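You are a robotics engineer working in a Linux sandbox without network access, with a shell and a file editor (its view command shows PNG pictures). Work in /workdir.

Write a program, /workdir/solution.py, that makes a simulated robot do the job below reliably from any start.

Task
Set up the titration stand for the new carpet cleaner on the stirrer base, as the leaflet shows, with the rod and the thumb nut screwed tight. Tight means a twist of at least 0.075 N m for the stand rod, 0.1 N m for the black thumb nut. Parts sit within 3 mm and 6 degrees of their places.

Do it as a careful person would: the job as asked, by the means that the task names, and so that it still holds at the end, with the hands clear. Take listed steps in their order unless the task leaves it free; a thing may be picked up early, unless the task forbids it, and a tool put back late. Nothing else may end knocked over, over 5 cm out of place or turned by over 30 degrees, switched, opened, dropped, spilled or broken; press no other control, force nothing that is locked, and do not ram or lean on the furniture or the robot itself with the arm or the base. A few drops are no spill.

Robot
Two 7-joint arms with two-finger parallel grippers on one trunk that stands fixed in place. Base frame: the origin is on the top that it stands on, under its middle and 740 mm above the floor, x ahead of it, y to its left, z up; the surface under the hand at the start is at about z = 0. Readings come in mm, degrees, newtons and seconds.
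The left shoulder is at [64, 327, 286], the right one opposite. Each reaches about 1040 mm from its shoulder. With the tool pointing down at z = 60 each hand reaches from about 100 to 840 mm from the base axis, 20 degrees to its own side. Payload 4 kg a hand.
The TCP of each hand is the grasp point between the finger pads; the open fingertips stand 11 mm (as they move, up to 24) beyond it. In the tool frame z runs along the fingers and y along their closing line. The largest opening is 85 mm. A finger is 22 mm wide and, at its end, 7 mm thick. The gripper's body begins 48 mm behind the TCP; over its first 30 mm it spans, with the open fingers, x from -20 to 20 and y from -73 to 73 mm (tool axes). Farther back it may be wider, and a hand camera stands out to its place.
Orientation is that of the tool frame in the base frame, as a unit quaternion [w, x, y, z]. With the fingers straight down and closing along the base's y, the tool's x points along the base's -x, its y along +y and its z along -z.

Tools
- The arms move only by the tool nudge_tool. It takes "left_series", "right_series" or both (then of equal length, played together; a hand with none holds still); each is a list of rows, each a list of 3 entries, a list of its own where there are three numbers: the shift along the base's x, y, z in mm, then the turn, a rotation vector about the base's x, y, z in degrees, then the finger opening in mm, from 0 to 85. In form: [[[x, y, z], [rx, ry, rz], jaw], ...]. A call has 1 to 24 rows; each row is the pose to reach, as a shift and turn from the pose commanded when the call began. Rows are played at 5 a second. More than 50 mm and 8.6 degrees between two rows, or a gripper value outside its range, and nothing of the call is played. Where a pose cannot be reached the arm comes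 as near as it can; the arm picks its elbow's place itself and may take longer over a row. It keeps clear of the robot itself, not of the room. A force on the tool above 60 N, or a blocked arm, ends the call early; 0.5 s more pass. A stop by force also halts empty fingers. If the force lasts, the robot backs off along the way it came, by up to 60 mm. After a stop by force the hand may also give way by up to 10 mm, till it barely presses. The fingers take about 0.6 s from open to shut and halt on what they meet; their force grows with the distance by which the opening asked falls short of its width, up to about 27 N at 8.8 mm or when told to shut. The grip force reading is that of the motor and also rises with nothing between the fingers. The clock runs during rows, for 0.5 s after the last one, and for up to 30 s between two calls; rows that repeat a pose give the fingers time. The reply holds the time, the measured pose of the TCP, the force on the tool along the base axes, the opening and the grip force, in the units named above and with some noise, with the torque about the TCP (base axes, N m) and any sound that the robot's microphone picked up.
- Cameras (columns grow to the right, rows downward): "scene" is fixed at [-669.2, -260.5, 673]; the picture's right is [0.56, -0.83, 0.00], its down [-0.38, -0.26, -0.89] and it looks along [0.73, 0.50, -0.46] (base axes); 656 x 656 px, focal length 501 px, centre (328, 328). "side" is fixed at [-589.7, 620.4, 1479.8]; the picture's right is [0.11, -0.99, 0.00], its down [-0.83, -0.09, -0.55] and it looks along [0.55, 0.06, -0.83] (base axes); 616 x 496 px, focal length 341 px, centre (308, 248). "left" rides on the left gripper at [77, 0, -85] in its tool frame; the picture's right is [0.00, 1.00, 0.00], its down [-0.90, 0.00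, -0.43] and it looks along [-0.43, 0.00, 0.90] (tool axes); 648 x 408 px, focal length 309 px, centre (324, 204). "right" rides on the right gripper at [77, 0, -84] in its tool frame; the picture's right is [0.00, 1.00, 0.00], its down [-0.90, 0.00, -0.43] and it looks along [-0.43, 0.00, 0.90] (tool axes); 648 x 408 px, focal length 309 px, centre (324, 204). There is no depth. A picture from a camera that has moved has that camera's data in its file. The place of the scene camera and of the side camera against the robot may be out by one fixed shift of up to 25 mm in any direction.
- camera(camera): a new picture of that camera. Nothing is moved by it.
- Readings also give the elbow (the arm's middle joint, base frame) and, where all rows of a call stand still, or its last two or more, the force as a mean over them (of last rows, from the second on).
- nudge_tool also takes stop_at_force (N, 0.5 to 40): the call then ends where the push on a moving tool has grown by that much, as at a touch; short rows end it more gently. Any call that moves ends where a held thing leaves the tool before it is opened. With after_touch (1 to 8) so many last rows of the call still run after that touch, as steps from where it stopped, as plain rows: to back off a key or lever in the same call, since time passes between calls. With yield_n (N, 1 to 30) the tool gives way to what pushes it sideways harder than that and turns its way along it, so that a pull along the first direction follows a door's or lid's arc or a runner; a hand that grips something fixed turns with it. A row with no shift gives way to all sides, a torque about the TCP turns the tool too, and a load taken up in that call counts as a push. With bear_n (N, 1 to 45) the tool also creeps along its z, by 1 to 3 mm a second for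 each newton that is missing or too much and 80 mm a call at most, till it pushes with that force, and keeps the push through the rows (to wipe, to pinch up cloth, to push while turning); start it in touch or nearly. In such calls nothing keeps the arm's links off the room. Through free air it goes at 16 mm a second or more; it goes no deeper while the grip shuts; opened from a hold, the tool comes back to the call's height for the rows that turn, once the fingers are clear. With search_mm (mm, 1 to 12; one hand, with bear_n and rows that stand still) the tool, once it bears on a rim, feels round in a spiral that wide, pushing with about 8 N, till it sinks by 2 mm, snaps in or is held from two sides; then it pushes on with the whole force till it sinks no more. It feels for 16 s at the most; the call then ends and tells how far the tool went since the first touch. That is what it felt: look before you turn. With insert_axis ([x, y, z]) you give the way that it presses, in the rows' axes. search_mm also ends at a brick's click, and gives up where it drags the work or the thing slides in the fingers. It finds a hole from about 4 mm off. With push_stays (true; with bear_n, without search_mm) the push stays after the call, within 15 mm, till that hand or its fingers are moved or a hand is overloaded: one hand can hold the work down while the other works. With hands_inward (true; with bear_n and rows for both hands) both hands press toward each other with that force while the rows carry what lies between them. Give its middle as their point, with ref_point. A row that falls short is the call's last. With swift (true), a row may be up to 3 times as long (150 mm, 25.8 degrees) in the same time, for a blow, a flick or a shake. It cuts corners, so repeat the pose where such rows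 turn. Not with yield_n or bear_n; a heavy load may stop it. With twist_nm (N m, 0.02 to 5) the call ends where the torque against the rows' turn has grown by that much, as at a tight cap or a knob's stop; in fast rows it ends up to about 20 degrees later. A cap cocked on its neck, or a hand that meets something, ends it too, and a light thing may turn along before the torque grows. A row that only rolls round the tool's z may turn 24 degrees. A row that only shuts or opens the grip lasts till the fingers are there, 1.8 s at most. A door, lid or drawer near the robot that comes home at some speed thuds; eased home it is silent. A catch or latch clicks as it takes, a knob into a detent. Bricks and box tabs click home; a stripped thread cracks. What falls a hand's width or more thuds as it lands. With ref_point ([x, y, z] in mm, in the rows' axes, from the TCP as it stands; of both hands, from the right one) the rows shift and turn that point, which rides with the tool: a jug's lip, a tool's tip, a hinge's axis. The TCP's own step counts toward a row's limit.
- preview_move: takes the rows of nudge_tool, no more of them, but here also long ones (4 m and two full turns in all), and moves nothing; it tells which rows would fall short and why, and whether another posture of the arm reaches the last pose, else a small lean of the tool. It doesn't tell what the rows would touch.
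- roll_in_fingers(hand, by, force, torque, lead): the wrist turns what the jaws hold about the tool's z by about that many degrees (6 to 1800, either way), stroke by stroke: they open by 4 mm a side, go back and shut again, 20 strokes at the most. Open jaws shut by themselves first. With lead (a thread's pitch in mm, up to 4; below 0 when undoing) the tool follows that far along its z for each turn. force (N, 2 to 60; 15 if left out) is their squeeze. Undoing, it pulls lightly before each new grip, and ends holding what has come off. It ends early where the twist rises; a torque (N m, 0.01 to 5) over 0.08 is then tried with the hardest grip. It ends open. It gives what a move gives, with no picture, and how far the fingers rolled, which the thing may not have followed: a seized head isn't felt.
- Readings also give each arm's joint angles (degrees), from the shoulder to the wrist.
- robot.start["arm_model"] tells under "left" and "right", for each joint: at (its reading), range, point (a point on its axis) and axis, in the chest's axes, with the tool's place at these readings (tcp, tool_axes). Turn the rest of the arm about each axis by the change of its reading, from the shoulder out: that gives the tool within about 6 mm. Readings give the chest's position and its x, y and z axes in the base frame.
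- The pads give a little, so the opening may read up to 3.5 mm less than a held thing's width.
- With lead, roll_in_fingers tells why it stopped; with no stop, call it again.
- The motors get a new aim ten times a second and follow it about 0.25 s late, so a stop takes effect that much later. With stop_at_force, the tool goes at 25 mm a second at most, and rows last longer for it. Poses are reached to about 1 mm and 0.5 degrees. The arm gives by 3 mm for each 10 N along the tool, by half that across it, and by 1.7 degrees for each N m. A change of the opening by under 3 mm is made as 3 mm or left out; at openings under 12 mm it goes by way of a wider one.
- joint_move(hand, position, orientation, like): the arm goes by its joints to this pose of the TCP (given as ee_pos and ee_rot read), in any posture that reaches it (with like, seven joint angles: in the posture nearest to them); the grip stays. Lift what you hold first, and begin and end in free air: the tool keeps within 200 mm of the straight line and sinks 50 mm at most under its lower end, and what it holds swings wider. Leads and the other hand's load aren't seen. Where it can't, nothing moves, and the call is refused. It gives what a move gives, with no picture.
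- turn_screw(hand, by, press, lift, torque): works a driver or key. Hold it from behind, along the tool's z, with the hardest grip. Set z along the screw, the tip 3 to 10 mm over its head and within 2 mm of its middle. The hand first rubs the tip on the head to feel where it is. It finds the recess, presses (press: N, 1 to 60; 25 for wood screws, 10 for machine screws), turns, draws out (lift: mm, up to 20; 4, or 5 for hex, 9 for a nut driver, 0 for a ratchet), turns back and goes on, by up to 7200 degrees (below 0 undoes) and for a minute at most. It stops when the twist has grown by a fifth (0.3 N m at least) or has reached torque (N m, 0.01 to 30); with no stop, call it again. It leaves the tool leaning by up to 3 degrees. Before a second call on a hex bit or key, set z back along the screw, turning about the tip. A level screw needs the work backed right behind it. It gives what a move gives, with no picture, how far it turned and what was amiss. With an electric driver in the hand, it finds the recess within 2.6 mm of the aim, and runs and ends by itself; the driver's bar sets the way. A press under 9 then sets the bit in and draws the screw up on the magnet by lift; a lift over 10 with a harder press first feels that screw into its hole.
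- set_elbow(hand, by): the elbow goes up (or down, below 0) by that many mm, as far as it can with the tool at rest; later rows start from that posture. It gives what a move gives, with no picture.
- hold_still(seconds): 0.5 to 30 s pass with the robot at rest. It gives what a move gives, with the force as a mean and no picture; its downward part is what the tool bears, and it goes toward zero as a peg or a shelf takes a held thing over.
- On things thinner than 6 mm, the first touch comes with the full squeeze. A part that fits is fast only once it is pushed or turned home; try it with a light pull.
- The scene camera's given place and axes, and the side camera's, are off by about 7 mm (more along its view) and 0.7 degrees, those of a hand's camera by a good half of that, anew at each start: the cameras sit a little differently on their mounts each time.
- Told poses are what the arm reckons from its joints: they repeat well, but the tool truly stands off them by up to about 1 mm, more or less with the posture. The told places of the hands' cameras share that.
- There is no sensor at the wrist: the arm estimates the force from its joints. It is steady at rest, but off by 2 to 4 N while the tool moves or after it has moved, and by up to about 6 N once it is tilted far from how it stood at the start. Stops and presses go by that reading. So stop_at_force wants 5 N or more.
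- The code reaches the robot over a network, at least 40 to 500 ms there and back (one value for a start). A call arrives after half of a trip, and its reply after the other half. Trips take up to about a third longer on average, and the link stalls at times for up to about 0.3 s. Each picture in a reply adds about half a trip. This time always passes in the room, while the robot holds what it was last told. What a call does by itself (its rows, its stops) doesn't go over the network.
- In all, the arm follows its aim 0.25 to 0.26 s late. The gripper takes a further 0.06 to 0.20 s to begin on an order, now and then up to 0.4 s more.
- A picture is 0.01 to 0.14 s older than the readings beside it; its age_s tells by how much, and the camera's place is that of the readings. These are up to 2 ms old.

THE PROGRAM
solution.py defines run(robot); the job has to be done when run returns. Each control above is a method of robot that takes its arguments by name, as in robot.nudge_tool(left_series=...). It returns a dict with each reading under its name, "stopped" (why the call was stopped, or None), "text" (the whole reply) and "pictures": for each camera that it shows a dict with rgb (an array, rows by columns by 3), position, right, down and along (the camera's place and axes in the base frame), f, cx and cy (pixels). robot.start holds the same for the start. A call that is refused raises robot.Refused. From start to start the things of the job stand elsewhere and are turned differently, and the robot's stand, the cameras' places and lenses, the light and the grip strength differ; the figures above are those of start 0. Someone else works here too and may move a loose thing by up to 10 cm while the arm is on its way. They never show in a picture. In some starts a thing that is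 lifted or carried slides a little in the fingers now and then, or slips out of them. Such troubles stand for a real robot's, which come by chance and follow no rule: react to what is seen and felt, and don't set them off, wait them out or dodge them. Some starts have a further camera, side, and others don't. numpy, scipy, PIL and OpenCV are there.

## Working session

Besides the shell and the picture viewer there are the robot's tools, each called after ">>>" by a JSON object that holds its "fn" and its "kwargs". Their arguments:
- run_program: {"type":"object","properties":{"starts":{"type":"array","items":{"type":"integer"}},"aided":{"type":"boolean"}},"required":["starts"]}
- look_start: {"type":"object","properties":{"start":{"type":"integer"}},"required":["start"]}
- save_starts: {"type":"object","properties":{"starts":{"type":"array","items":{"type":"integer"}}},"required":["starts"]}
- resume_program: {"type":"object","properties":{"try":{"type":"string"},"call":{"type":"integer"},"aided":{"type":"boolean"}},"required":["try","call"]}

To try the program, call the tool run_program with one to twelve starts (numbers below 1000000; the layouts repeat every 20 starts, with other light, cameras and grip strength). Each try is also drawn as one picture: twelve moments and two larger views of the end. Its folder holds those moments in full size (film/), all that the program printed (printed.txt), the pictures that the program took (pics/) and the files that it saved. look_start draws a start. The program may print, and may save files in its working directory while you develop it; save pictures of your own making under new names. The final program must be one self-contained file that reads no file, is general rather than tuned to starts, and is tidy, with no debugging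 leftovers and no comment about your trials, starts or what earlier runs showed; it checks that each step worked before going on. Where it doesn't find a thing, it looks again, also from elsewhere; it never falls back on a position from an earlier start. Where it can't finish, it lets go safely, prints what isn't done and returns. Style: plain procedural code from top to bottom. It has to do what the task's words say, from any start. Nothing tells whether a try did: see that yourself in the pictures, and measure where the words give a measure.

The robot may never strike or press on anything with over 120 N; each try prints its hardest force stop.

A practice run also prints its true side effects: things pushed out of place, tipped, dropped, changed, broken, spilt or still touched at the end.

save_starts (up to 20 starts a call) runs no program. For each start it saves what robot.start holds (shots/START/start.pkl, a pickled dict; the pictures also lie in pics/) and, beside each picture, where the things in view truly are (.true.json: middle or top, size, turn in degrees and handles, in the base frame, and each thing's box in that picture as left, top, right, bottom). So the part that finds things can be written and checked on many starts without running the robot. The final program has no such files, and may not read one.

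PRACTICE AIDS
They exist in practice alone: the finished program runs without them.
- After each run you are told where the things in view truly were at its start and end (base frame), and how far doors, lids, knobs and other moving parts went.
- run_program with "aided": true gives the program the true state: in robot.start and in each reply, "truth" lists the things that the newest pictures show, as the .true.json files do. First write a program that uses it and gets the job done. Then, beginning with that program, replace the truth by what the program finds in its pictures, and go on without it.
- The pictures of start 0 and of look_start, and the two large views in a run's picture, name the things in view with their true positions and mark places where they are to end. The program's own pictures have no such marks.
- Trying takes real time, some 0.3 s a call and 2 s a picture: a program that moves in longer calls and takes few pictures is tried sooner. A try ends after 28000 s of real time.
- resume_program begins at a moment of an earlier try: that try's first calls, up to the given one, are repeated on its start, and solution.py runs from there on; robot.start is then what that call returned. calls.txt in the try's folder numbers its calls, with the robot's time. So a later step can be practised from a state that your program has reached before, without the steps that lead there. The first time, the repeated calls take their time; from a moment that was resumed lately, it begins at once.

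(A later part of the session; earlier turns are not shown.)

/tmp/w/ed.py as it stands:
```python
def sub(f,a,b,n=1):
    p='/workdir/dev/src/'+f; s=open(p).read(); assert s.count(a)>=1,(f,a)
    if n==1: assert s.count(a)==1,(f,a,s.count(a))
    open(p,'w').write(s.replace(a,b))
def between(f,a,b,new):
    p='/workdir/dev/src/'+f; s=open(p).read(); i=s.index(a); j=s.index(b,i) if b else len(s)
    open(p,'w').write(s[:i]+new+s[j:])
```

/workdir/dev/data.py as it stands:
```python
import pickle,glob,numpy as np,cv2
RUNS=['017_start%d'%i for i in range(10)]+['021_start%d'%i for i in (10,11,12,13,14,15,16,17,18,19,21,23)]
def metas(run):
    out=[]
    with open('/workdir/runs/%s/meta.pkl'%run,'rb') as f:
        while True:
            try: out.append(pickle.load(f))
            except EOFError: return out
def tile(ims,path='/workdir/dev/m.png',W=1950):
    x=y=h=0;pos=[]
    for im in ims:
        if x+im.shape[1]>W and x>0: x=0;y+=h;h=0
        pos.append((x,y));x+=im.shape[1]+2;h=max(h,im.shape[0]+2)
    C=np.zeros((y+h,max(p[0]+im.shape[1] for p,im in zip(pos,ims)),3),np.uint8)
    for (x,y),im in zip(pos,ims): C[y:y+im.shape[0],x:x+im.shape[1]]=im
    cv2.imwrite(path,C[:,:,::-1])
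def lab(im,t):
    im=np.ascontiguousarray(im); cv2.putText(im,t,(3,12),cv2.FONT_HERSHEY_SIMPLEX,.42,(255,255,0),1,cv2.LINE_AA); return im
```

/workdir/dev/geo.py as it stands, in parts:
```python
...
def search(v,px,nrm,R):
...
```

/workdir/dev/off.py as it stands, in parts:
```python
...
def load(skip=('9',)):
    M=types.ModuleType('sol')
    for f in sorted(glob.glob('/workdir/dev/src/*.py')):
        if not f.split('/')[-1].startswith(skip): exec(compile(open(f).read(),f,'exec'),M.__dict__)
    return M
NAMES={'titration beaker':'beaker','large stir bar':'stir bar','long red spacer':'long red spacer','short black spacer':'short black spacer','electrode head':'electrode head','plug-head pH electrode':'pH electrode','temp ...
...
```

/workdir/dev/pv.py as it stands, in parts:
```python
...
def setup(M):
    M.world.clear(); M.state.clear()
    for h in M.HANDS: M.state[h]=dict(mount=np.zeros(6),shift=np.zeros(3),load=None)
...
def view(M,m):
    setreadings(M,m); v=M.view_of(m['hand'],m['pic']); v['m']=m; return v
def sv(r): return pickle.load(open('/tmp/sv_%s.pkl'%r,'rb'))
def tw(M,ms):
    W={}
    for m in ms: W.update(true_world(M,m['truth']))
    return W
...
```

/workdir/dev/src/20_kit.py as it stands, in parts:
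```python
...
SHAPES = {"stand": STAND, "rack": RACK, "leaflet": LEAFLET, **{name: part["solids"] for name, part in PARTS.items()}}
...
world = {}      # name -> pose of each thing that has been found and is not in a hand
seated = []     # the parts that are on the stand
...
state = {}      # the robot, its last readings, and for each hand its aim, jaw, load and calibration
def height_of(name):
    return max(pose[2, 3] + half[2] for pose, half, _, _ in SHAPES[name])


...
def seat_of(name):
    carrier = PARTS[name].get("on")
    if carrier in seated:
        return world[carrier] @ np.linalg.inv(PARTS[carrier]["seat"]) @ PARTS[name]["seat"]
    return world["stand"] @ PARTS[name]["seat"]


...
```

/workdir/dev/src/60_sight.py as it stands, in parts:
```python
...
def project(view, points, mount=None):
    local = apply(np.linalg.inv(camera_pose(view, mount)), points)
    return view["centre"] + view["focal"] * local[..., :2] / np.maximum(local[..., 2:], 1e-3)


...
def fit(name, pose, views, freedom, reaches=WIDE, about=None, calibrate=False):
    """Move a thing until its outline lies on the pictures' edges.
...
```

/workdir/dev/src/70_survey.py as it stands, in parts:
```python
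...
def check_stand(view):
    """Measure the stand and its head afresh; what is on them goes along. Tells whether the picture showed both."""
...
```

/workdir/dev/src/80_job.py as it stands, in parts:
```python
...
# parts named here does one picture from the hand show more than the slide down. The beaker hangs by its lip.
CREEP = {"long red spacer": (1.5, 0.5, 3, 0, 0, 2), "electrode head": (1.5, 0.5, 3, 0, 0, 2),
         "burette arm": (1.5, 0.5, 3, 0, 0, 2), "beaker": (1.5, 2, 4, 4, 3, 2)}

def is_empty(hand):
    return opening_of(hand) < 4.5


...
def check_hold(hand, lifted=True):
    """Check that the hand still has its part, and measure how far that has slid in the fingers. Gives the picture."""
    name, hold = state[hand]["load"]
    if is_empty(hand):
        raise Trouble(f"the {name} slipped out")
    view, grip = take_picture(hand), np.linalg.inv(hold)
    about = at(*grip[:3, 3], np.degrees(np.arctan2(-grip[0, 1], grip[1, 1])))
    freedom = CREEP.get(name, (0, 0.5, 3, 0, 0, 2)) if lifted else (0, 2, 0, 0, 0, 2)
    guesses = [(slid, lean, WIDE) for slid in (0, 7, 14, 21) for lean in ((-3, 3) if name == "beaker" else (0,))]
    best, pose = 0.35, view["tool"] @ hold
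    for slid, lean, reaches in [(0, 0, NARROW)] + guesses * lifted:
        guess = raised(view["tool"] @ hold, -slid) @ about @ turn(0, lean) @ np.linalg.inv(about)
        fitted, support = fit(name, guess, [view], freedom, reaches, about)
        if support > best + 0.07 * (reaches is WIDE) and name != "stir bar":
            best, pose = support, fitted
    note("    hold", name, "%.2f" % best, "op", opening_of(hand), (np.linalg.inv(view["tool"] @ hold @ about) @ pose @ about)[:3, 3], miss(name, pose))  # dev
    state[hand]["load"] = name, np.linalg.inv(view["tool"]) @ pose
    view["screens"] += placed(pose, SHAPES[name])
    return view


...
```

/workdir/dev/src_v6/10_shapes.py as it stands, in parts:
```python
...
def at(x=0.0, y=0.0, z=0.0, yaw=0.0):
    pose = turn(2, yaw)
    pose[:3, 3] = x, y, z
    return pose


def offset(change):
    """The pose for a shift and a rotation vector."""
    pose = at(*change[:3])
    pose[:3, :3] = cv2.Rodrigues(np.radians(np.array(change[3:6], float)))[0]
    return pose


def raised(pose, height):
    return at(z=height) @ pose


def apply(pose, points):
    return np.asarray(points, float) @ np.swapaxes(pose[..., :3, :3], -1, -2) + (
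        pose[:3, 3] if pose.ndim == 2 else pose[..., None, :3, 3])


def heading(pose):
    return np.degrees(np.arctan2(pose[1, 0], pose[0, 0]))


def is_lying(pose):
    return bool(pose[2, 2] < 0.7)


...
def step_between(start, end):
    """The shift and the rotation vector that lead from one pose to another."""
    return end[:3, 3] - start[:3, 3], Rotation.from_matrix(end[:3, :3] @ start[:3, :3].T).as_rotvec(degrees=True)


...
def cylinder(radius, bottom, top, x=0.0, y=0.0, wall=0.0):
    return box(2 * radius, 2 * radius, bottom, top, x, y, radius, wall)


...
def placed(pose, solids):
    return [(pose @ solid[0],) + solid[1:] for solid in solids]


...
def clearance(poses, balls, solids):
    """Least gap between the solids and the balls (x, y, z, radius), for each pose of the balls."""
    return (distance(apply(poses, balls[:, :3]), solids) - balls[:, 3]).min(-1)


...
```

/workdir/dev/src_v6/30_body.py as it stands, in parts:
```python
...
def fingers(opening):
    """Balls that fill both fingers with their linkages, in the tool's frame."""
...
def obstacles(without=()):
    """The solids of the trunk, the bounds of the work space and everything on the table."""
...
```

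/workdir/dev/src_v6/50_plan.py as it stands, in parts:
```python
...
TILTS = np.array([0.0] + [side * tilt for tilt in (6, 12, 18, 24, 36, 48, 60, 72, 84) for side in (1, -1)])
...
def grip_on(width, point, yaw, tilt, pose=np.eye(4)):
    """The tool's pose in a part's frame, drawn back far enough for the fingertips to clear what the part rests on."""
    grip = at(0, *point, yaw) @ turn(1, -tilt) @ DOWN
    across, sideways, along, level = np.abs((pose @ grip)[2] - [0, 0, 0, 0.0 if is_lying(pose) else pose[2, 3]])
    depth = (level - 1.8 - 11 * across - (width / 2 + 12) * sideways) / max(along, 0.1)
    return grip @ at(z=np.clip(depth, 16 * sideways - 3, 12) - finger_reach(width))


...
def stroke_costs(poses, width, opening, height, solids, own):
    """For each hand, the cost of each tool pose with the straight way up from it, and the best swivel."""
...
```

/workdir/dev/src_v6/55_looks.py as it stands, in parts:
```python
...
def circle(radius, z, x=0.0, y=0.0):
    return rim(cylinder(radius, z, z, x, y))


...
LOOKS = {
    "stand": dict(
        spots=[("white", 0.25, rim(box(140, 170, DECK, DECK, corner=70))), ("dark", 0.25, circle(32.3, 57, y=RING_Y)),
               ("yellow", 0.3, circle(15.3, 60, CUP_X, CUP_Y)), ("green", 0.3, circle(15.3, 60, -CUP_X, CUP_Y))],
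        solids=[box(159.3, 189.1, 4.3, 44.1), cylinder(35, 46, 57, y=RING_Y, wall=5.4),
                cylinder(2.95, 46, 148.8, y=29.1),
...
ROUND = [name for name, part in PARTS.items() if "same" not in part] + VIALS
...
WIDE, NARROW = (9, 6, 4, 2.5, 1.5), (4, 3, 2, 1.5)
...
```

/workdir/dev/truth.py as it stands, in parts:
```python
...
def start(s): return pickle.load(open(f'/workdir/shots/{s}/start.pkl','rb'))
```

```bash
cd /tmp/w; cat mc0.txt; cat > g1.py <<'EOF'
import sys; sys.path.insert(0,'/workdir/dev')
from pv import *
M=load(); M.note=print
setup(M); M.seated.clear(); M.world.update(tw(M,sv('017_start8')))
print(M.world['stir bar'][:2,3],M.heading(M.world['stir bar']),M.world['stand'][:2,3],M.world['rack'][:2,3])
for n in list(M.PARTS)[:3]: M.world[n]=M.seat_of(n); M.seated.append(n)
n='stir bar'; M.world[n]=start=M.at(70,-71,0,34)
solids=M.obstacles(without=[n])
yaws=np.arange(0.,360,10)
grips=np.array([[M.grip_on(8,(0,4),y,t,start) for y in yaws] for t in M.TILTS])
for h in (115,30):
  c=M.stroke_costs(start@grips,8,26,h,solids,[])[0]
  for hand in M.HANDS:
    for t,i in zip(*np.nonzero(np.isfinite(c[hand]))): print(h,hand,'tilt',M.TILTS[t],'yaw',yaws[i],'%.1f'%c[hand][t,i])
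g=M.clearance(start@grips,np.vstack([M.PALM,M.fingers(16)]),solids)
for t,i in zip(*np.nonzero(g>-3)): print('gap',M.TILTS[t],yaws[i],'%.1f'%g[t,i])
EOF
python3 g1.py; grep -A12 "582.3" /workdir/runs/027_start8/log.txt | cut -c1-120
```

```text
39 017_start4 stir bar [293. 153.] way yellow vial
[108.   3.] 48.00000000000001 [226.6  63.4] [  78.1  -141.66]
gap 60.0 350.0 -1.8
gap -60.0 170.0 -1.8
gap 72.0 350.0 1.4
gap -72.0 170.0 1.4
gap 84.0 350.0 -2.1
gap -84.0 170.0 -2.1
 582.3     recognise stir bar 0.00 err [42.3 63.3  0. ] yaw -180 tilt 0
 582.3 TROUBLE stir bar the stir bar is not where it was
 625.2     find stir bar  0.88 0.93 err [0.6 0.5 0. ] yaw -180 tilt 0
 681.5     find stir bar  0.93 0.94 err [ 0.2 -0.2  0. ] yaw -180 tilt 0
 681.5 TROUBLE stir bar no grip on the stir bar was found
 681.5 TROUBLE stir bar no grip on the stir bar was found
 681.5 TROUBLE stir bar no grip on the stir bar was found
 681.5 TROUBLE stir bar no grip on the stir bar was found
 681.5 TROUBLE stir bar no grip on the stir bar was found
 681.5 TROUBLE stir bar no grip on the stir bar was found
 681.5 TROUBLE stir bar no grip on the stir bar was found
 681.5 TROUBLE stir bar no grip on the stir bar was found
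 681.5 TROUBLE stir bar no grip on the stir bar was found
 681.5 STOPPED the stir bar could not be set up
```

```bash
cd /workdir/runs; cat > /tmp/w/pk3.py <<'EOF'
import glob,re,collections
st=collections.defaultdict(list)
for f in sorted(glob.glob('/workdir/runs/0[23]*/log.txt')):
    r=f.split('/')[-2]
    if r[:3]<'028': continue
    cur=None;seq=[]
    def flush():
        if cur and seq: st[cur].append((r,list(seq)))
    for l in open(f):
        m=re.search(r' plan (.*?) (left|right) tilt (\S+)',l)
        if m: flush(); cur=m.group(1); seq=[]
        m=re.search(r'down (\S+) \[(.*?)\]',l)
        if m: seq.append((float(m.group(1)),m.group(2)))
    flush()
for n,v in st.items():
    c=[len(s) for _,s in v]; print(n,len(c),'first try',sum(x==1 for x in c),sorted(c)[-8:])
for r,s in st['electrode head']:
    if len(s)>4: print(r,len(s),' '.join('%.0f'%x for x,_ in s[:70]),s[-1][1])
EOF
python3 /tmp/w/pk3.py; cat /tmp/w/mc0.txt
```

```text
stand rod 36 first try 35 [1, 1, 1, 1, 1, 1, 1, 2]
long red spacer 38 first try 37 [1, 1, 1, 1, 1, 1, 1, 14]
beaker 38 first try 33 [1, 1, 1, 2, 48, 62, 62, 62]
temperature probe 52 first try 51 [1, 1, 1, 1, 1, 1, 1, 2]
electrode head 35 first try 20 [12, 19, 19, 28, 29, 34, 61, 62]
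pH electrode 35 first try 35 [1, 1, 1, 1, 1, 1, 1, 1]
short black spacer 35 first try 31 [1, 1, 1, 1, 3, 3, 3, 21]
burette 43 first try 43 [1, 1, 1, 1, 1, 1, 1, 1]
burette arm 32 first try 26 [1, 1, 2, 2, 3, 5, 6, 11]
thumb nut 31 first try 20 [2, 2, 2, 3, 3, 3, 9, 14]
funnel 31 first try 31 [1, 1, 1, 1, 1, 1, 1, 1]
yellow vial 38 first try 37 [1, 1, 1, 1, 1, 1, 1, 3]
green vial 40 first try 40 [1, 1, 1, 1, 1, 1, 1, 1]
stir bar 2 first try 2 [1, 1]
028_start26 8 75 75 75 75 75 75 75 -0 -0.2  0.7
028_start33 28 76 76 76 76 76 76 76 76 76 76 76 76 76 76 76 76 76 76 76 76 76 76 76 76 76 76 76 0  1.4 -0.6
028_start39 19 76 76 76 76 76 76 76 76 76 76 76 76 76 76 76 76 76 76 0 -1.2  0.1
029_start39 29 76 76 76 76 76 76 76 76 76 76 76 76 76 76 76 76 76 76 76 76 76 76 76 76 76 76 76 76 0 -0.6  1.4
031_start37 12 76 76 76 76 76 76 76 76 76 76 76 0  0.4 -0.9
031_start38 9 76 76 76 76 76 76 76 76 0 -0.4 -0.7
031_start51 61 65 66 66 65 66 66 66 66 66 65 65 66 66 66 66 66 66 66 66 66 66 66 66 65 65 66 66 65 66 66 66 65 65 65 66 66 66 66 66 66 66 66 66 66 66 66 66 66 66 66 66 66 66 66 66 66 66 66 66 66 -3 -2.2 -0.5
031_start59 62 76 76 76 76 76 76 76 76 76 76 76 76 76 76 76 76 76 76 76 76 76 76 76 76 76 76 76 76 76 76 76 76 76 76 76 76 76 76 76 76 76 76 76 76 76 76 76 76 76 75 76 76 76 76 76 76 76 76 76 76 76 0 0. 0.
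031_start59 34 77 77 77 77 77 77 77 76 76 77 77 77 76 76 76 77 77 77 77 77 76 77 77 77 77 77 77 77 77 77 77 77 77 1 0.3 1.7
032_start49 5 76 76 76 76 0 0.3 0.4
032_start52 6 75 76 76 76 76 0 -0.6 -0.1
037_start70 19 74 74 74 74 74 74 74 74 74 74 74 74 74 74 74 74 74 74 1 -1.2  0.1
39 017_start4 stir bar [293. 153.] way yellow vial
75 017_start8 stir bar [ 67. -75.] NONE
85 017_start9 electrode head [514. 243.] way electrode head
102 021_start11 stir bar [270. 295.] way stir bar
```

```bash
cd /tmp/w; cat > r1.py <<'EOF'
from b1 import *
import pickle,re,sys
np.set_printoptions(precision=1,suppress=True,linewidth=200)
name=sys.argv[1]
ds=pickle.load(open('/tmp/w/hold_%s.pkl'%name.replace(' ','_'),'rb')); ims=[]
M.SHAPES['tip']=[M.cylinder(6,135,157),M.cylinder(3,157,182)]; M.LOOKS['tip']={}
M.ROUND.append('tip')
sf=M.screens_for; M.screens_for=lambda n: sf('stand rod' if n=='tip' else n)
for m in ds:
    if m['caller'] not in ('put','lower'): continue
    L=[l for l in open('/workdir/runs/%s/log.txt'%m['run']) if float(l[:6])>m['t']]
    seq=[]
    for l in L:
        if 'SEAT' in l or 'TROUBLE' in l: break
        q=re.search(r'down (\S+) \[(.*?)\] lag \[(.*?)\] \[(.*?)\]',l)
        if q: seq.append(q)
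    if not seq or (m['caller']=='put' and len(seq)<2 and len(sys.argv)>2): continue
    v=setup(m); hold=m['load'][1]; grip=np.linalg.inv(hold)
    about=M.at(*grip[:3,3],np.degrees(np.arctan2(-grip[0,1],grip[1,1])))
    p0=v['tool']@hold
    a,sa=M.fit(name,p0,[v],M.CREEP.get(name,(0,0.5,3,0,0,2)),M.NARROW,about)
    v['screens']+=M.placed(a,M.SHAPES[name])
    if m['caller']=='put': M.check_stand(v)
    r0=M.seat_of('stand rod')
    r,sr=M.fit('tip',r0,[v],(1.5,1.5,0,0,0,0),M.WIDE)
    print(m['run'],'%6.0f'%m['t'],m['caller'].ljust(5),'n %2d'%len(seq),'aside',seq[-1].group(2).ljust(10),'| tip %.2f'%sr,(r-r0)[:2,3],'hold %.2f'%sa,'camside %.0f'%(np.linalg.inv(v['tool'])@r0)[0,3])
    if len(seq)>4:
        c=M.project(v,M.apply(r,[0,0,165])); x,y=int(c[0]),int(c[1]); y=min(max(y,70),338)
        im=cv2.resize(m['pic']['rgb'][y-70:y+70,x-60:x+60],None,fx=2.5,fy=2.5,interpolation=cv2.INTER_CUBIC)
        for q in M.project(v,np.vstack([M.apply(r,np.vstack([M.circle(6,157),M.circle(3,182)])),M.apply(a,M.circle(6.4,20.3,0,51.6))]))[::5]: cv2.circle(im,(int((q[0]-x+60.5)*2.5),int((q[1]-y+70.5)*2.5)),1,(255,0,0),-1)
        ims.append(lab(im,m['run']+m['caller']))
tile(ims[:18],W=1850)
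EOF
python3 r1.py "electrode head"
```

```text
028_start22    822 put   n  1 aside 0. 0.      | tip nan [0. 0.] hold 0.94 camside -20
028_start24    610 put   n  1 aside 0. 0.      | tip nan [0. 0.] hold 0.92 camside -20
028_start25    623 put   n  1 aside 0. 0.      | tip nan [0. 0.] hold 0.94 camside -20
028_start26    811 put   n  8 aside -0.2  0.7  | tip nan [0. 0.] hold 0.31 camside -18
028_start26    823 lower n  7 aside -0.2  0.7  | tip 0.58 [-0.3 -0.3] hold 0.95 camside -10
028_start27    626 put   n  1 aside 0. 0.      | tip nan [0. 0.] hold 0.92 camside -18
028_start29    722 put   n  1 aside 0. 0.      | tip nan [0. 0.] hold 0.88 camside -42
028_start30    941 put   n  1 aside 0. 0.      | tip nan [0. 0.] hold 0.91 camside -19
028_start32    769 put   n  1 aside 0. 0.      | tip nan [0. 0.] hold 0.93 camside -20
028_start33    649 put   n 28 aside  1.4 -0.6  | tip nan [0. 0.] hold 0.39 camside 44
028_start33    661 lower n 27 aside  1.4 -0.6  | tip 0.45 [-0.6 -0.4] hold 0.39 camside 29Traceback (most recent call last):
  File "/tmp/w/r1.py", line 11, in <module>
    L=[l for l in open('/workdir/runs/%s/log.txt'%m['run']) if float(l[:6])>m['t']]
                                                               ~~~~~^^^^^^^
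ValueError: could not convert string to float: 'left_e'
```

View /workdir/dev/m.png

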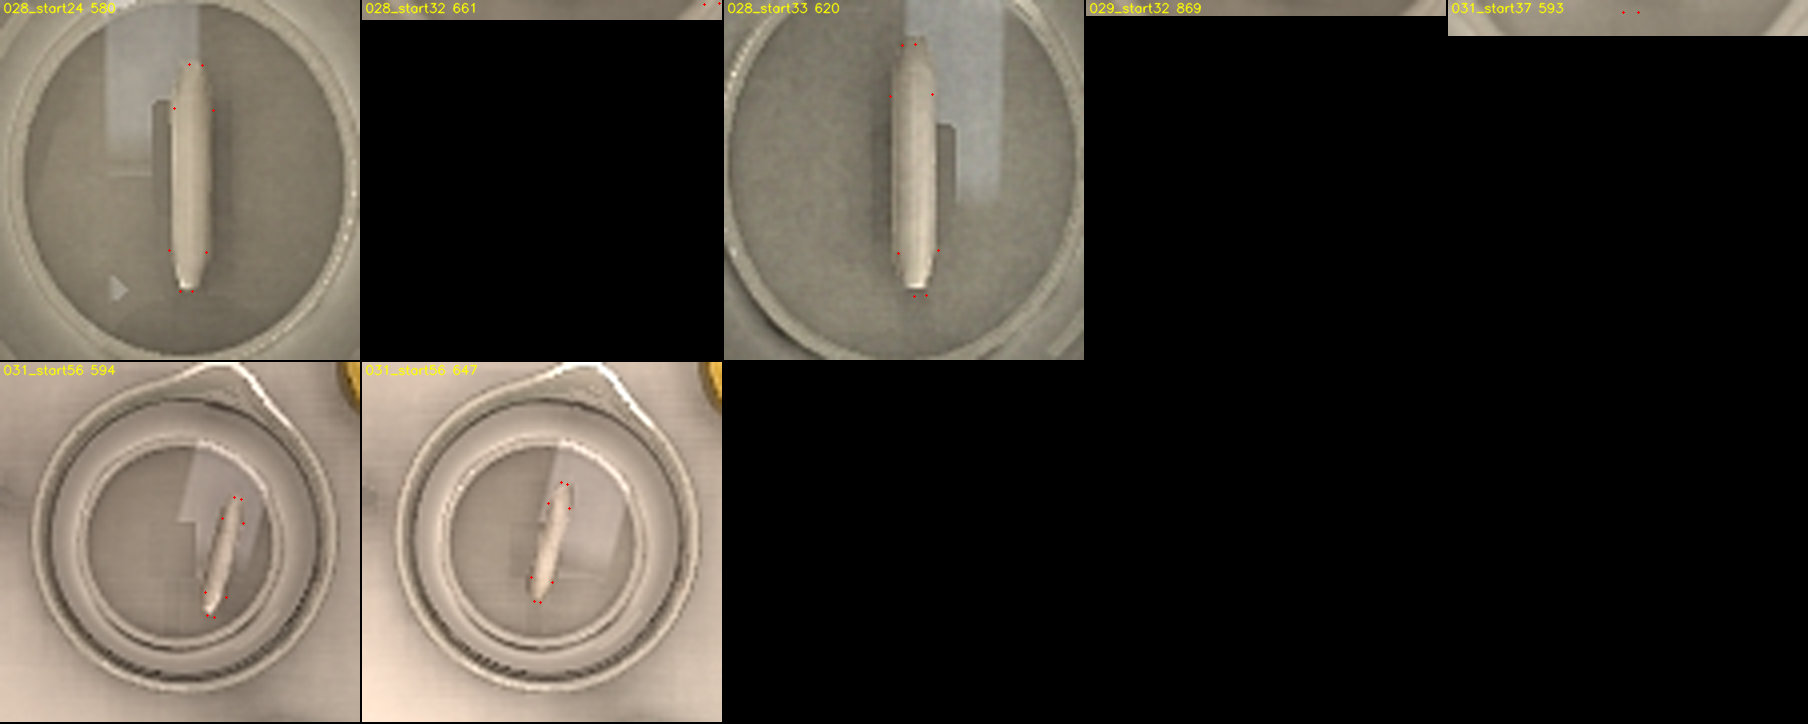

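```bash
cd /tmp/w; sed -i "s/if float(l\[:6\])>m\['t'\]\]/if re.match(r' *[0-9]+\\\\.[0-9] ',l) and float(l[:6])>m['t']]/" r1.py; python3 r1.py "electrode head" 1; cat mc0.txt
```

```text
028_start26    811 put   n  8 aside -0.2  0.7  | tip nan [0. 0.] hold 0.31 camside -18
028_start26    823 lower n  7 aside -0.2  0.7  | tip 0.58 [-0.3 -0.3] hold 0.95 camside -10
028_start33    649 put   n 28 aside  1.4 -0.6  | tip nan [0. 0.] hold 0.39 camside 44
028_start33    661 lower n 27 aside  1.4 -0.6  | tip 0.45 [-0.6 -0.4] hold 0.39 camside 29
028_start34    862 put   n  2 aside 0. 0.      | tip nan [0. 0.] hold 0.90 camside -19
028_start34    875 lower n  1 aside 0. 0.      | tip 0.62 [-0.6  0.3] hold 0.89 camside -12
028_start39    686 put   n 19 aside -1.2  0.1  | tip nan [0. 0.] hold 0.92 camside -19
028_start39    699 lower n 18 aside -1.2  0.1  | tip 0.58 [-0.3 -0. ] hold 0.92 camside -10
029_start39   1142 put   n 29 aside -0.6  1.4  | tip nan [0. 0.] hold 0.83 camside -20
029_start39   1155 lower n 28 aside -0.6  1.4  | tip 0.44 [-1.7  0.3] hold 0.92 camside -11
031_start37    631 put   n 12 aside  0.4 -0.9  | tip nan [0. 0.] hold 0.42 camside -19
031_start37    642 lower n 11 aside  0.4 -0.9  | tip 0.37 [-1.3 -1.5] hold 0.45 camside -11
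031_start38    839 put   n  9 aside -0.4 -0.7  | tip nan [0. 0.] hold 0.92 camside -17
031_start38    851 lower n  8 aside -0.4 -0.7  | tip 0.50 [-0.6 -0.9] hold 0.93 camside -9
031_start46    760 put   n  2 aside 0. 0.      | tip nan [0. 0.] hold 0.93 camside -20
031_start46    771 lower n  1 aside 0. 0.      | tip 0.65 [ 0.3 -0.7] hold 0.93 camside -11
031_start51    661 put   n 61 aside -2.2 -0.5  | tip nan [0. 0.] hold 0.47 camside -19
031_start51    675 lower n 60 aside -2.2 -0.5  | tip 0.53 [-0.4 -0.2] hold 0.39 camside -10
031_start59    731 put   n 61 aside -2.2 -0.5  | tip nan [0. 0.] hold 0.48 camside -18
031_start59    743 lower n 60 aside -2.2 -0.5  | tip 0.54 [0.  0.6] hold 0.41 camside -11
031_start59   1057 put   n 34 aside 0.3 1.7    | tip nan [0. 0.] hold 0.38 camside 41
031_start59   1068 lower n 33 aside 0.3 1.7    | tip 0.35 [ 2.4 -1.4] hold 0.86 camside 29
032_start49    868 put   n  5 aside 0.3 0.4    | tip nan [0. 0.] hold 0.89 camside -40
032_start49    881 lower n  4 aside 0.3 0.4    | tip 0.58 [-0.3  0.1] hold 0.89 camside -29
032_start52    694 put   n  6 aside -0.6 -0.1  | tip nan [0. 0.] hold 0.92 camside -19
032_start52    705 lower n  5 aside -0.6 -0.1  | tip 0.62 [-0.4 -0. ] hold 0.92 camside -13
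037_start64    807 put   n  2 aside 0. 0.      | tip nan [0. 0.] hold 0.92 camside -18
037_start64    818 lower n  1 aside 0. 0.      | tip 0.62 [ 0.1 -0. ] hold 0.94 camside -10
037_start70   1409 put   n 19 aside -1.2  0.1  | tip nan [0. 0.] hold 0.67 camside -19
037_start70   1420 lower n 18 aside -1.2  0.1  | tip 0.62 [-0.2 -0.1] hold 0.67 camside -11
39 017_start4 stir bar [293. 153.] way yellow vial
75 017_start8 stir bar [ 67. -75.] NONE
85 017_start9 electrode head [514. 243.] way electrode head
102 021_start11 stir bar [270. 295.] way stir bar
168 021_start18 burette arm [177. 340.] way burette arm
180 021_start19 green vial [910. 355.] way green vial
```

View /workdir/dev/m.png

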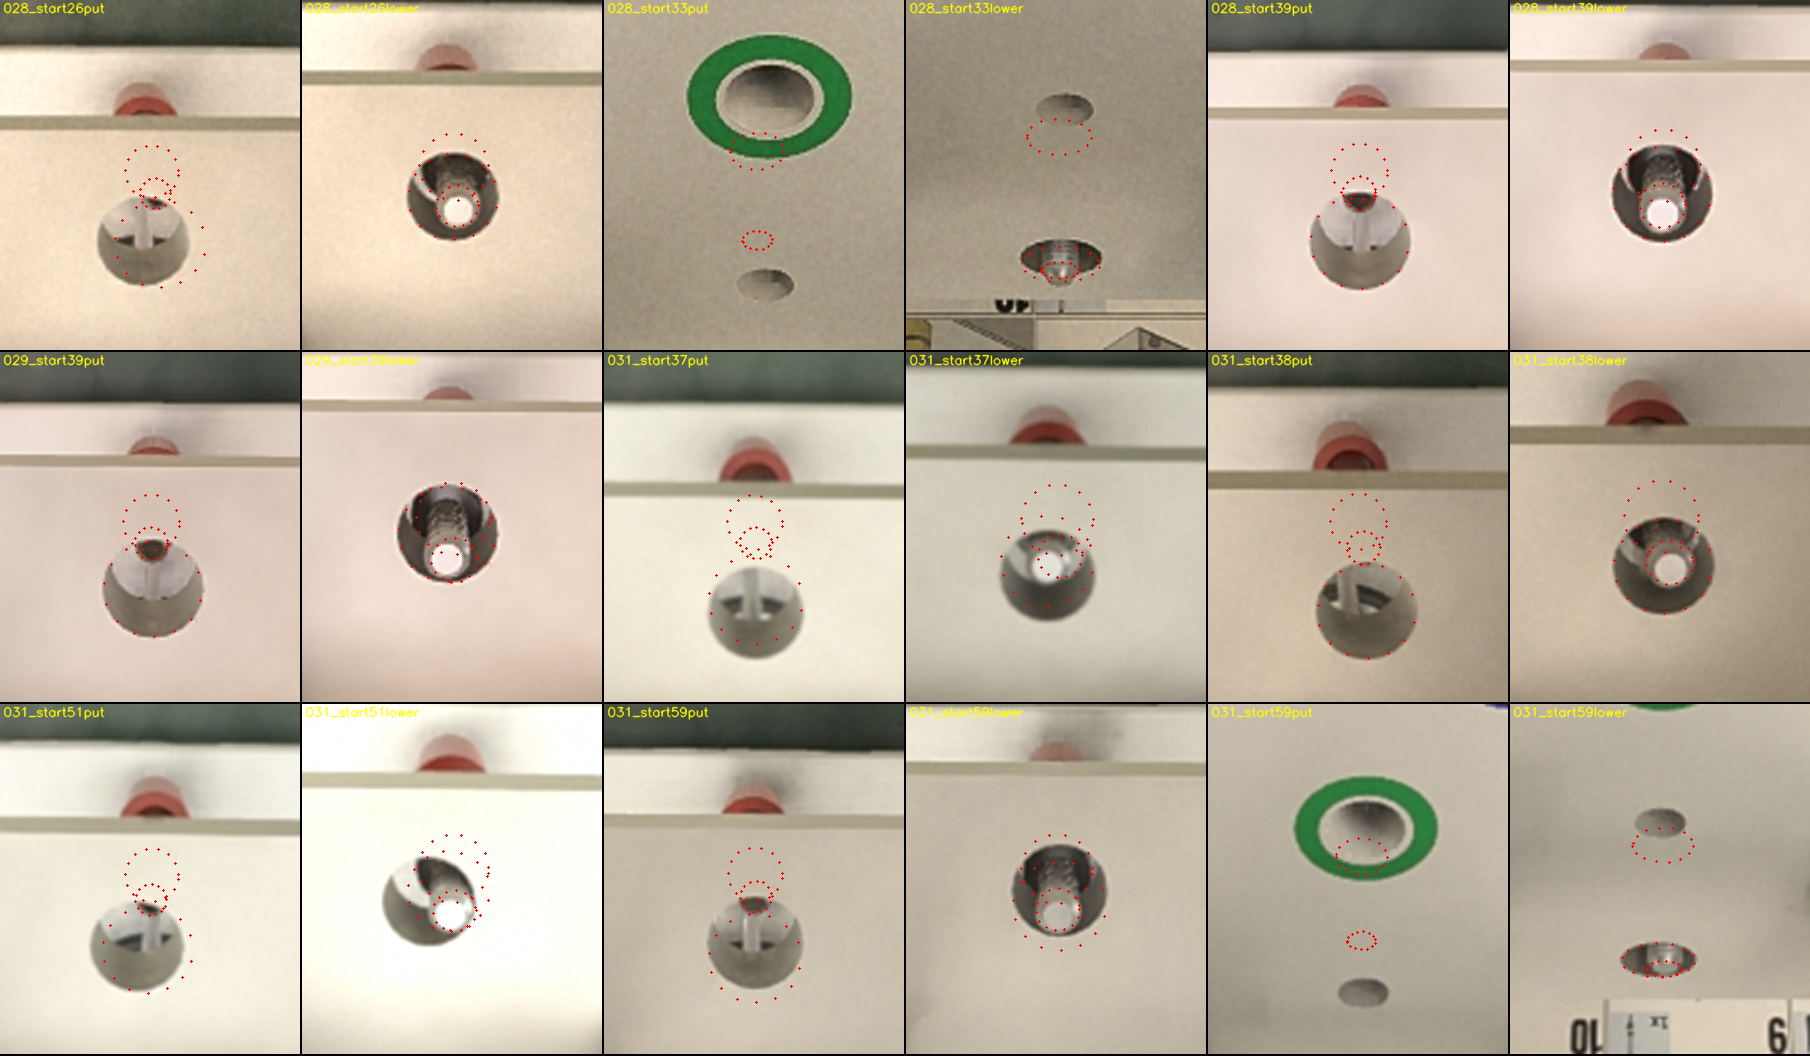

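```bash
cd /tmp/w; cat > r2.py <<'EOF'
from b1 import *
import pickle,sys
np.set_printoptions(precision=1,suppress=True,linewidth=200)
name=sys.argv[1]; frs=eval(sys.argv[2])
ds=pickle.load(open('/tmp/w/hold_%s.pkl'%name.replace(' ','_'),'rb'))
TN={v:k for k,v in NAMES.items()}
S=[];D=[]
for m in ds:
    if m['caller'] not in ('put','lower'): continue
    t=[t for t in m['truth'] if t['name']==TN[name]]
    v=setup(m); hold=m['load'][1]; p0=v['tool']@hold; grip=np.linalg.inv(hold)
    if M.is_lying(p0): continue
    about=M.at(*grip[:3,3],np.degrees(np.arctan2(-grip[0,1],grip[1,1])))
    res=[]
    for fr in frs:
        best,pose=0.35,p0
        for slid,reaches in [(0,M.NARROW)]+[(s,M.WIDE) for s in (0,7,14,21)]:
            f,s=M.fit(name,M.raised(p0,-slid),[v],fr,reaches,about)
            if s>best+0.07*(reaches is M.WIDE): best,pose=s,f
        res.append((best,np.r_[M.step_between(np.eye(4),np.linalg.inv(p0@about)@pose@about)]))
    S.append([r[0] for r in res]); D.append(res[-1][1])
    if min(S[-1])<float(sys.argv[3]) or np.abs(res[-1][1][3:5]).max()>1: print(m['run'],'%6.0f'%m['t'],m['caller'].ljust(5),'true tilt',t[0]['tilt'] if t else None,*['| %.2f %s'%r for r in res])
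print(len(S),np.mean(S,0)*100,np.median(np.abs(D),0)*10)
EOF
python3 r2.py "electrode head" "[(1.5,0.5,3,0,0,2),(2,1,3,1.5,3,2)]" 0.8
```

```text
028_start33    649 put   true tilt 0 | 0.80 [-2.7  0.3  0.  -0.  -0.   0.1] | 0.45 [ 0.1  0.2 -0.6 -0.2  0.5 -0.1]
028_start33    661 lower true tilt 0 | 0.39 [ 0.2 -0.   0.2 -0.  -0.  -0. ] | 0.43 [ 0.1 -0.1 -0.4 -0.3  0.5 -0.1]
031_start51    675 lower true tilt 0 | 0.39 [ 0.2 -0.1 -0.6  0.  -0.   0.1] | 0.39 [ 0.2 -0.  -0.4 -0.4  0.   0.1]
037_start70   1409 put   true tilt 2 | 0.67 [-0.3 -0.4 -1.7 -0.   0.   0.4] | 0.93 [-0.3 -0.2 -0.3 -0.   1.9 -0. ]
037_start70   1420 lower true tilt 2 | 0.67 [-0.4 -0.1  0.2 -0.  -0.   0.1] | 0.92 [ 0.1  0.1  1.2  0.2  1.9 -0.4]
50 [88.5 88.8] [5.5 3.3 2.7 1.2 1.1 0.5]
```

```bash
cd /tmp/w; cat > p5.py <<'EOF'
from ed import *
between('80_job.py','CREEP = {','\n\ndef is_empty','''CREEP = {"long red spacer": (1.5, 0.5, 3, 0, 0, 2), "electrode head": (2, 0.5, 3, 0, 1.5, 2),
         "burette arm": (2, 0.5, 3, 0, 1.5, 2), "beaker": (1.5, 2, 4, 3, 3, 2)}
''')
between('80_job.py','    guesses = [(slid, lean, WIDE)','        fitted, support = fit(name, guess','''    crept = [np.zeros(6)] + [side * step for step in np.diag(freedom)[[0, 3]] if step.any() for side in (1.3, -1.3)]
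    guesses = [(slid, change, WIDE) for slid in (0, 7, -7, 14, 21) for change in crept]
    best, pose = 0.35, view["tool"] @ hold
    for slid, change, reaches in [(0, crept[0], NARROW)] + guesses * lifted:
        guess = raised(view["tool"] @ hold, -slid) @ about @ offset(change) @ np.linalg.inv(about)
''')
sub('80_job.py','''            best, pose = support, fitted
''','''            best, pose = support, fitted
        if best > 0.8:
            break
''')
EOF
python3 p5.py; cat > r3.py <<'EOF'
from b1 import *
import pickle,sys,time
np.set_printoptions(precision=1,suppress=True,linewidth=200)
TN={v:k for k,v in NAMES.items()}
log=[]; M.note=lambda *a: log.append(a)
for name in sys.argv[1:]:
  ds=pickle.load(open('/tmp/w/hold_%s.pkl'%name.replace(' ','_'),'rb')); E=[]; t0=time.process_time()
  for m in ds:
    t=[t for t in m['truth'] if t['name']==TN[name]]
    if not t or m['caller'] not in ('put','lower'): continue
    t=t[0]; v=setup(m); p0=v['tool']@m['load'][1]
    if M.is_lying(p0): continue
    M.take_picture=lambda h:v
    M.check_hold(m['hand']); p=v['tool']@M.state[m['hand']]['load'][1]
    h=M.height_of(name); c=M.apply(p,[0,4.5*(name=='burette'),h/2])-t['centre']; s=float(log[-1][2]); tilt=np.degrees(np.arccos(min(1,p[2,2])))
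    E.append([*c,s])
    if np.abs(c).max()>2.6 or s<0.45 or abs(tilt-t['tilt'])>1.6: print('  ',m['run'],'%6.0f'%m['t'],m['caller'].ljust(5),'%.2f'%s,c,'moved',log[-1][5],'tilt %.1f'%tilt,t['tilt'])
  E=np.array(E); print(name,len(E),E.mean(0),E.std(0),'%.2f'%E[:,3].mean(),'%.1fs'%((time.process_time()-t0)/len(E)))
EOF
python3 r3.py "electrode head" "burette arm" beaker "long red spacer" "short black spacer" "thumb nut" "pH electrode" "temperature probe" burette funnel "green vial" "stand rod"
```

```text
electrode head 50 [-0.1  0.1  0.1  0.9] [0.5 0.4 0.3 0. ] 0.91 0.1s
   032_start28   1612 put   0.91 [-0.4 -0.1 -0.6] moved [-0.5  0.   0. ] tilt 0.3 180
burette arm 38 [-0.3  0.3 -0.3  0.9] [0.6 0.5 0.4 0. ] 0.90 0.0s
   028_start26    552 put   0.37 [-1.9 -2.3  1.2] moved [-1.4 -1.8  1.5] tilt 1.8 0
   028_start27    534 put   0.52 [2.  0.1 0.1] moved [-0.6 -0.3  0.4] tilt 2.1 0
   029_start26    666 put   0.51 [ 1.9 -1.2 -0.7] moved [ 0.2 -2.  -6.5] tilt 2.8 5
   031_start51    560 put   0.46 [ 1.  -2.7  2.4] moved [-1.9 -1.3  1.8] tilt 0.9 4
   032_start26    766 put   0.47 [ 0.4 -2.9  1.5] moved [-1.8 -1.3  2.8] tilt 1.0 3
   032_start50    717 put   0.43 [-0.7 -0.1 -1.4] moved [-0.4  1.1 -0.8] tilt 0.2 0
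beaker 43 [-0.1 -0.3 -0.2  0.6] [0.8 0.8 0.8 0.1] 0.57 0.5s
   032_start28    793 put   0.82 [-1.3 -1.1  0.5] moved [ 1.4 -1.2  1. ] tilt 0.3 180
   032_start50    592 put   0.85 [-1.1  1.3 -0.2] moved [ 1.   0.4 -0.7] tilt 0.2 177
   037_start64    612 put   0.57 [ 0. -1. -1.] moved [-0.6 -1.1  0.3] tilt 0.2 179
   037_start64    661 put   0.72 [ 0.8 -0.1 -1. ] moved [ 0.6  0.4 -0.2] tilt 0.3 180
long red spacer 38 [-0.1 -0.1 -0.6  0.8] [0.6 0.6 0.7 0.1] 0.79 0.1s
short black spacer 39 [-0.   0.  -0.2  0.7] [0.9 0.6 0.8 0.1] 0.68 0.1s
thumb nut 42 [-0.3 -0.1  0.1  0.6] [0.6 0.6 0.9 0.1] 0.59 0.1s
   028_start22    929 put   0.35 [-0.6  2.5 -0.2] moved [0. 0. 0.] tilt 0.1 0
   028_start30   1058 put   0.43 [-1.4 -0.5 -6.9] moved [ 0.  -0.6 -6.7] tilt 0.1 0
   028_start39    886 put   0.36 [-0.   0.7 -0.6] moved [-0.   0.4 -0.3] tilt 0.1 0
   031_start45    725 put   0.42 [0.4 1.1 1.1] moved [ 0.  -0.7  1.4] tilt 0.1 0
   031_start51   1028 put   0.41 [-1.4 -0.2 -0.2] moved [ 0.   1.2 -1.1] tilt 0.2 0
   032_start50   1100 put   0.68 [ 0.4  1.1 -0.6] moved [-0.  -0.2  0.2] tilt 0.1 2
   034_start45    726 put   0.38 [1.  1.3 1.4] moved [-0.  -0.4  0.9] tilt 0.0 0
   037_start70   1583 put   0.40 [-0.3  1.9  3.5] moved [ 0.  -1.  -1.3] tilt 0.2 0
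pH electrode 35 [-0.1  0.2 -0.   0.6] [0.9 1.  1.5 0.1] 0.55 0.2s
temperature probe 36 [ 0.1 -0.1  0.3  0.8] [0.7 0.7 0.9 0.1] 0.75 0.1s
   032_start50   1647 put   0.49 [-1.5  0.8  0.3] moved [0.  0.3 0.4] tilt 0.2 2
   033_start50   1389 put   0.65 [ 1.2 -3.  -0.7] moved [ 0.   0.4 -0.3] tilt 0.3 0
   035_start50   1504 put   0.65 [5.5 3.7 0.5] moved [-0.  -0.3  0.5] tilt 0.1 0
burette 37 [ 0.2 -0.1  0.   0.7] [1.1 1.  0.5 0.1] 0.69 0.2s
   029_start32   2259 put   0.40 [ 0.   0.3 -0.3] moved [ 0.  -0.9 -0.2] tilt 0.1 1
   032_start26   1904 put   0.78 [-0.6  0.4 -0.1] moved [ 0.   0.3 -0.3] tilt 0.1 2
funnel 31 [-0.1  0.1  0.1  0.7] [0.5 0.4 0.7 0.1] 0.74 0.1s
   029_start39   2366 put   0.38 [0.8 0.3 1. ] moved [-0.  -0.5  2.2] tilt 0.4 0
   031_start38   1783 put   0.57 [-0.4 -1.  -0.5] moved [-0.   0.2 -0.4] tilt 0.2 2
green vial 40 [-0.2 -0.2 -0.3  0.7] [0.7 0.9 0.8 0.1] 0.66 0.1s
   028_start26    222 put   0.77 [-1.5  1.6 -2.8] moved [-0.  -0.2 -1.8] tilt 0.2 0
stand rod 37 [-0.1  0.1 -0.2  0.8] [0.6 0.7 0.8 0.1] 0.77 0.1s
```

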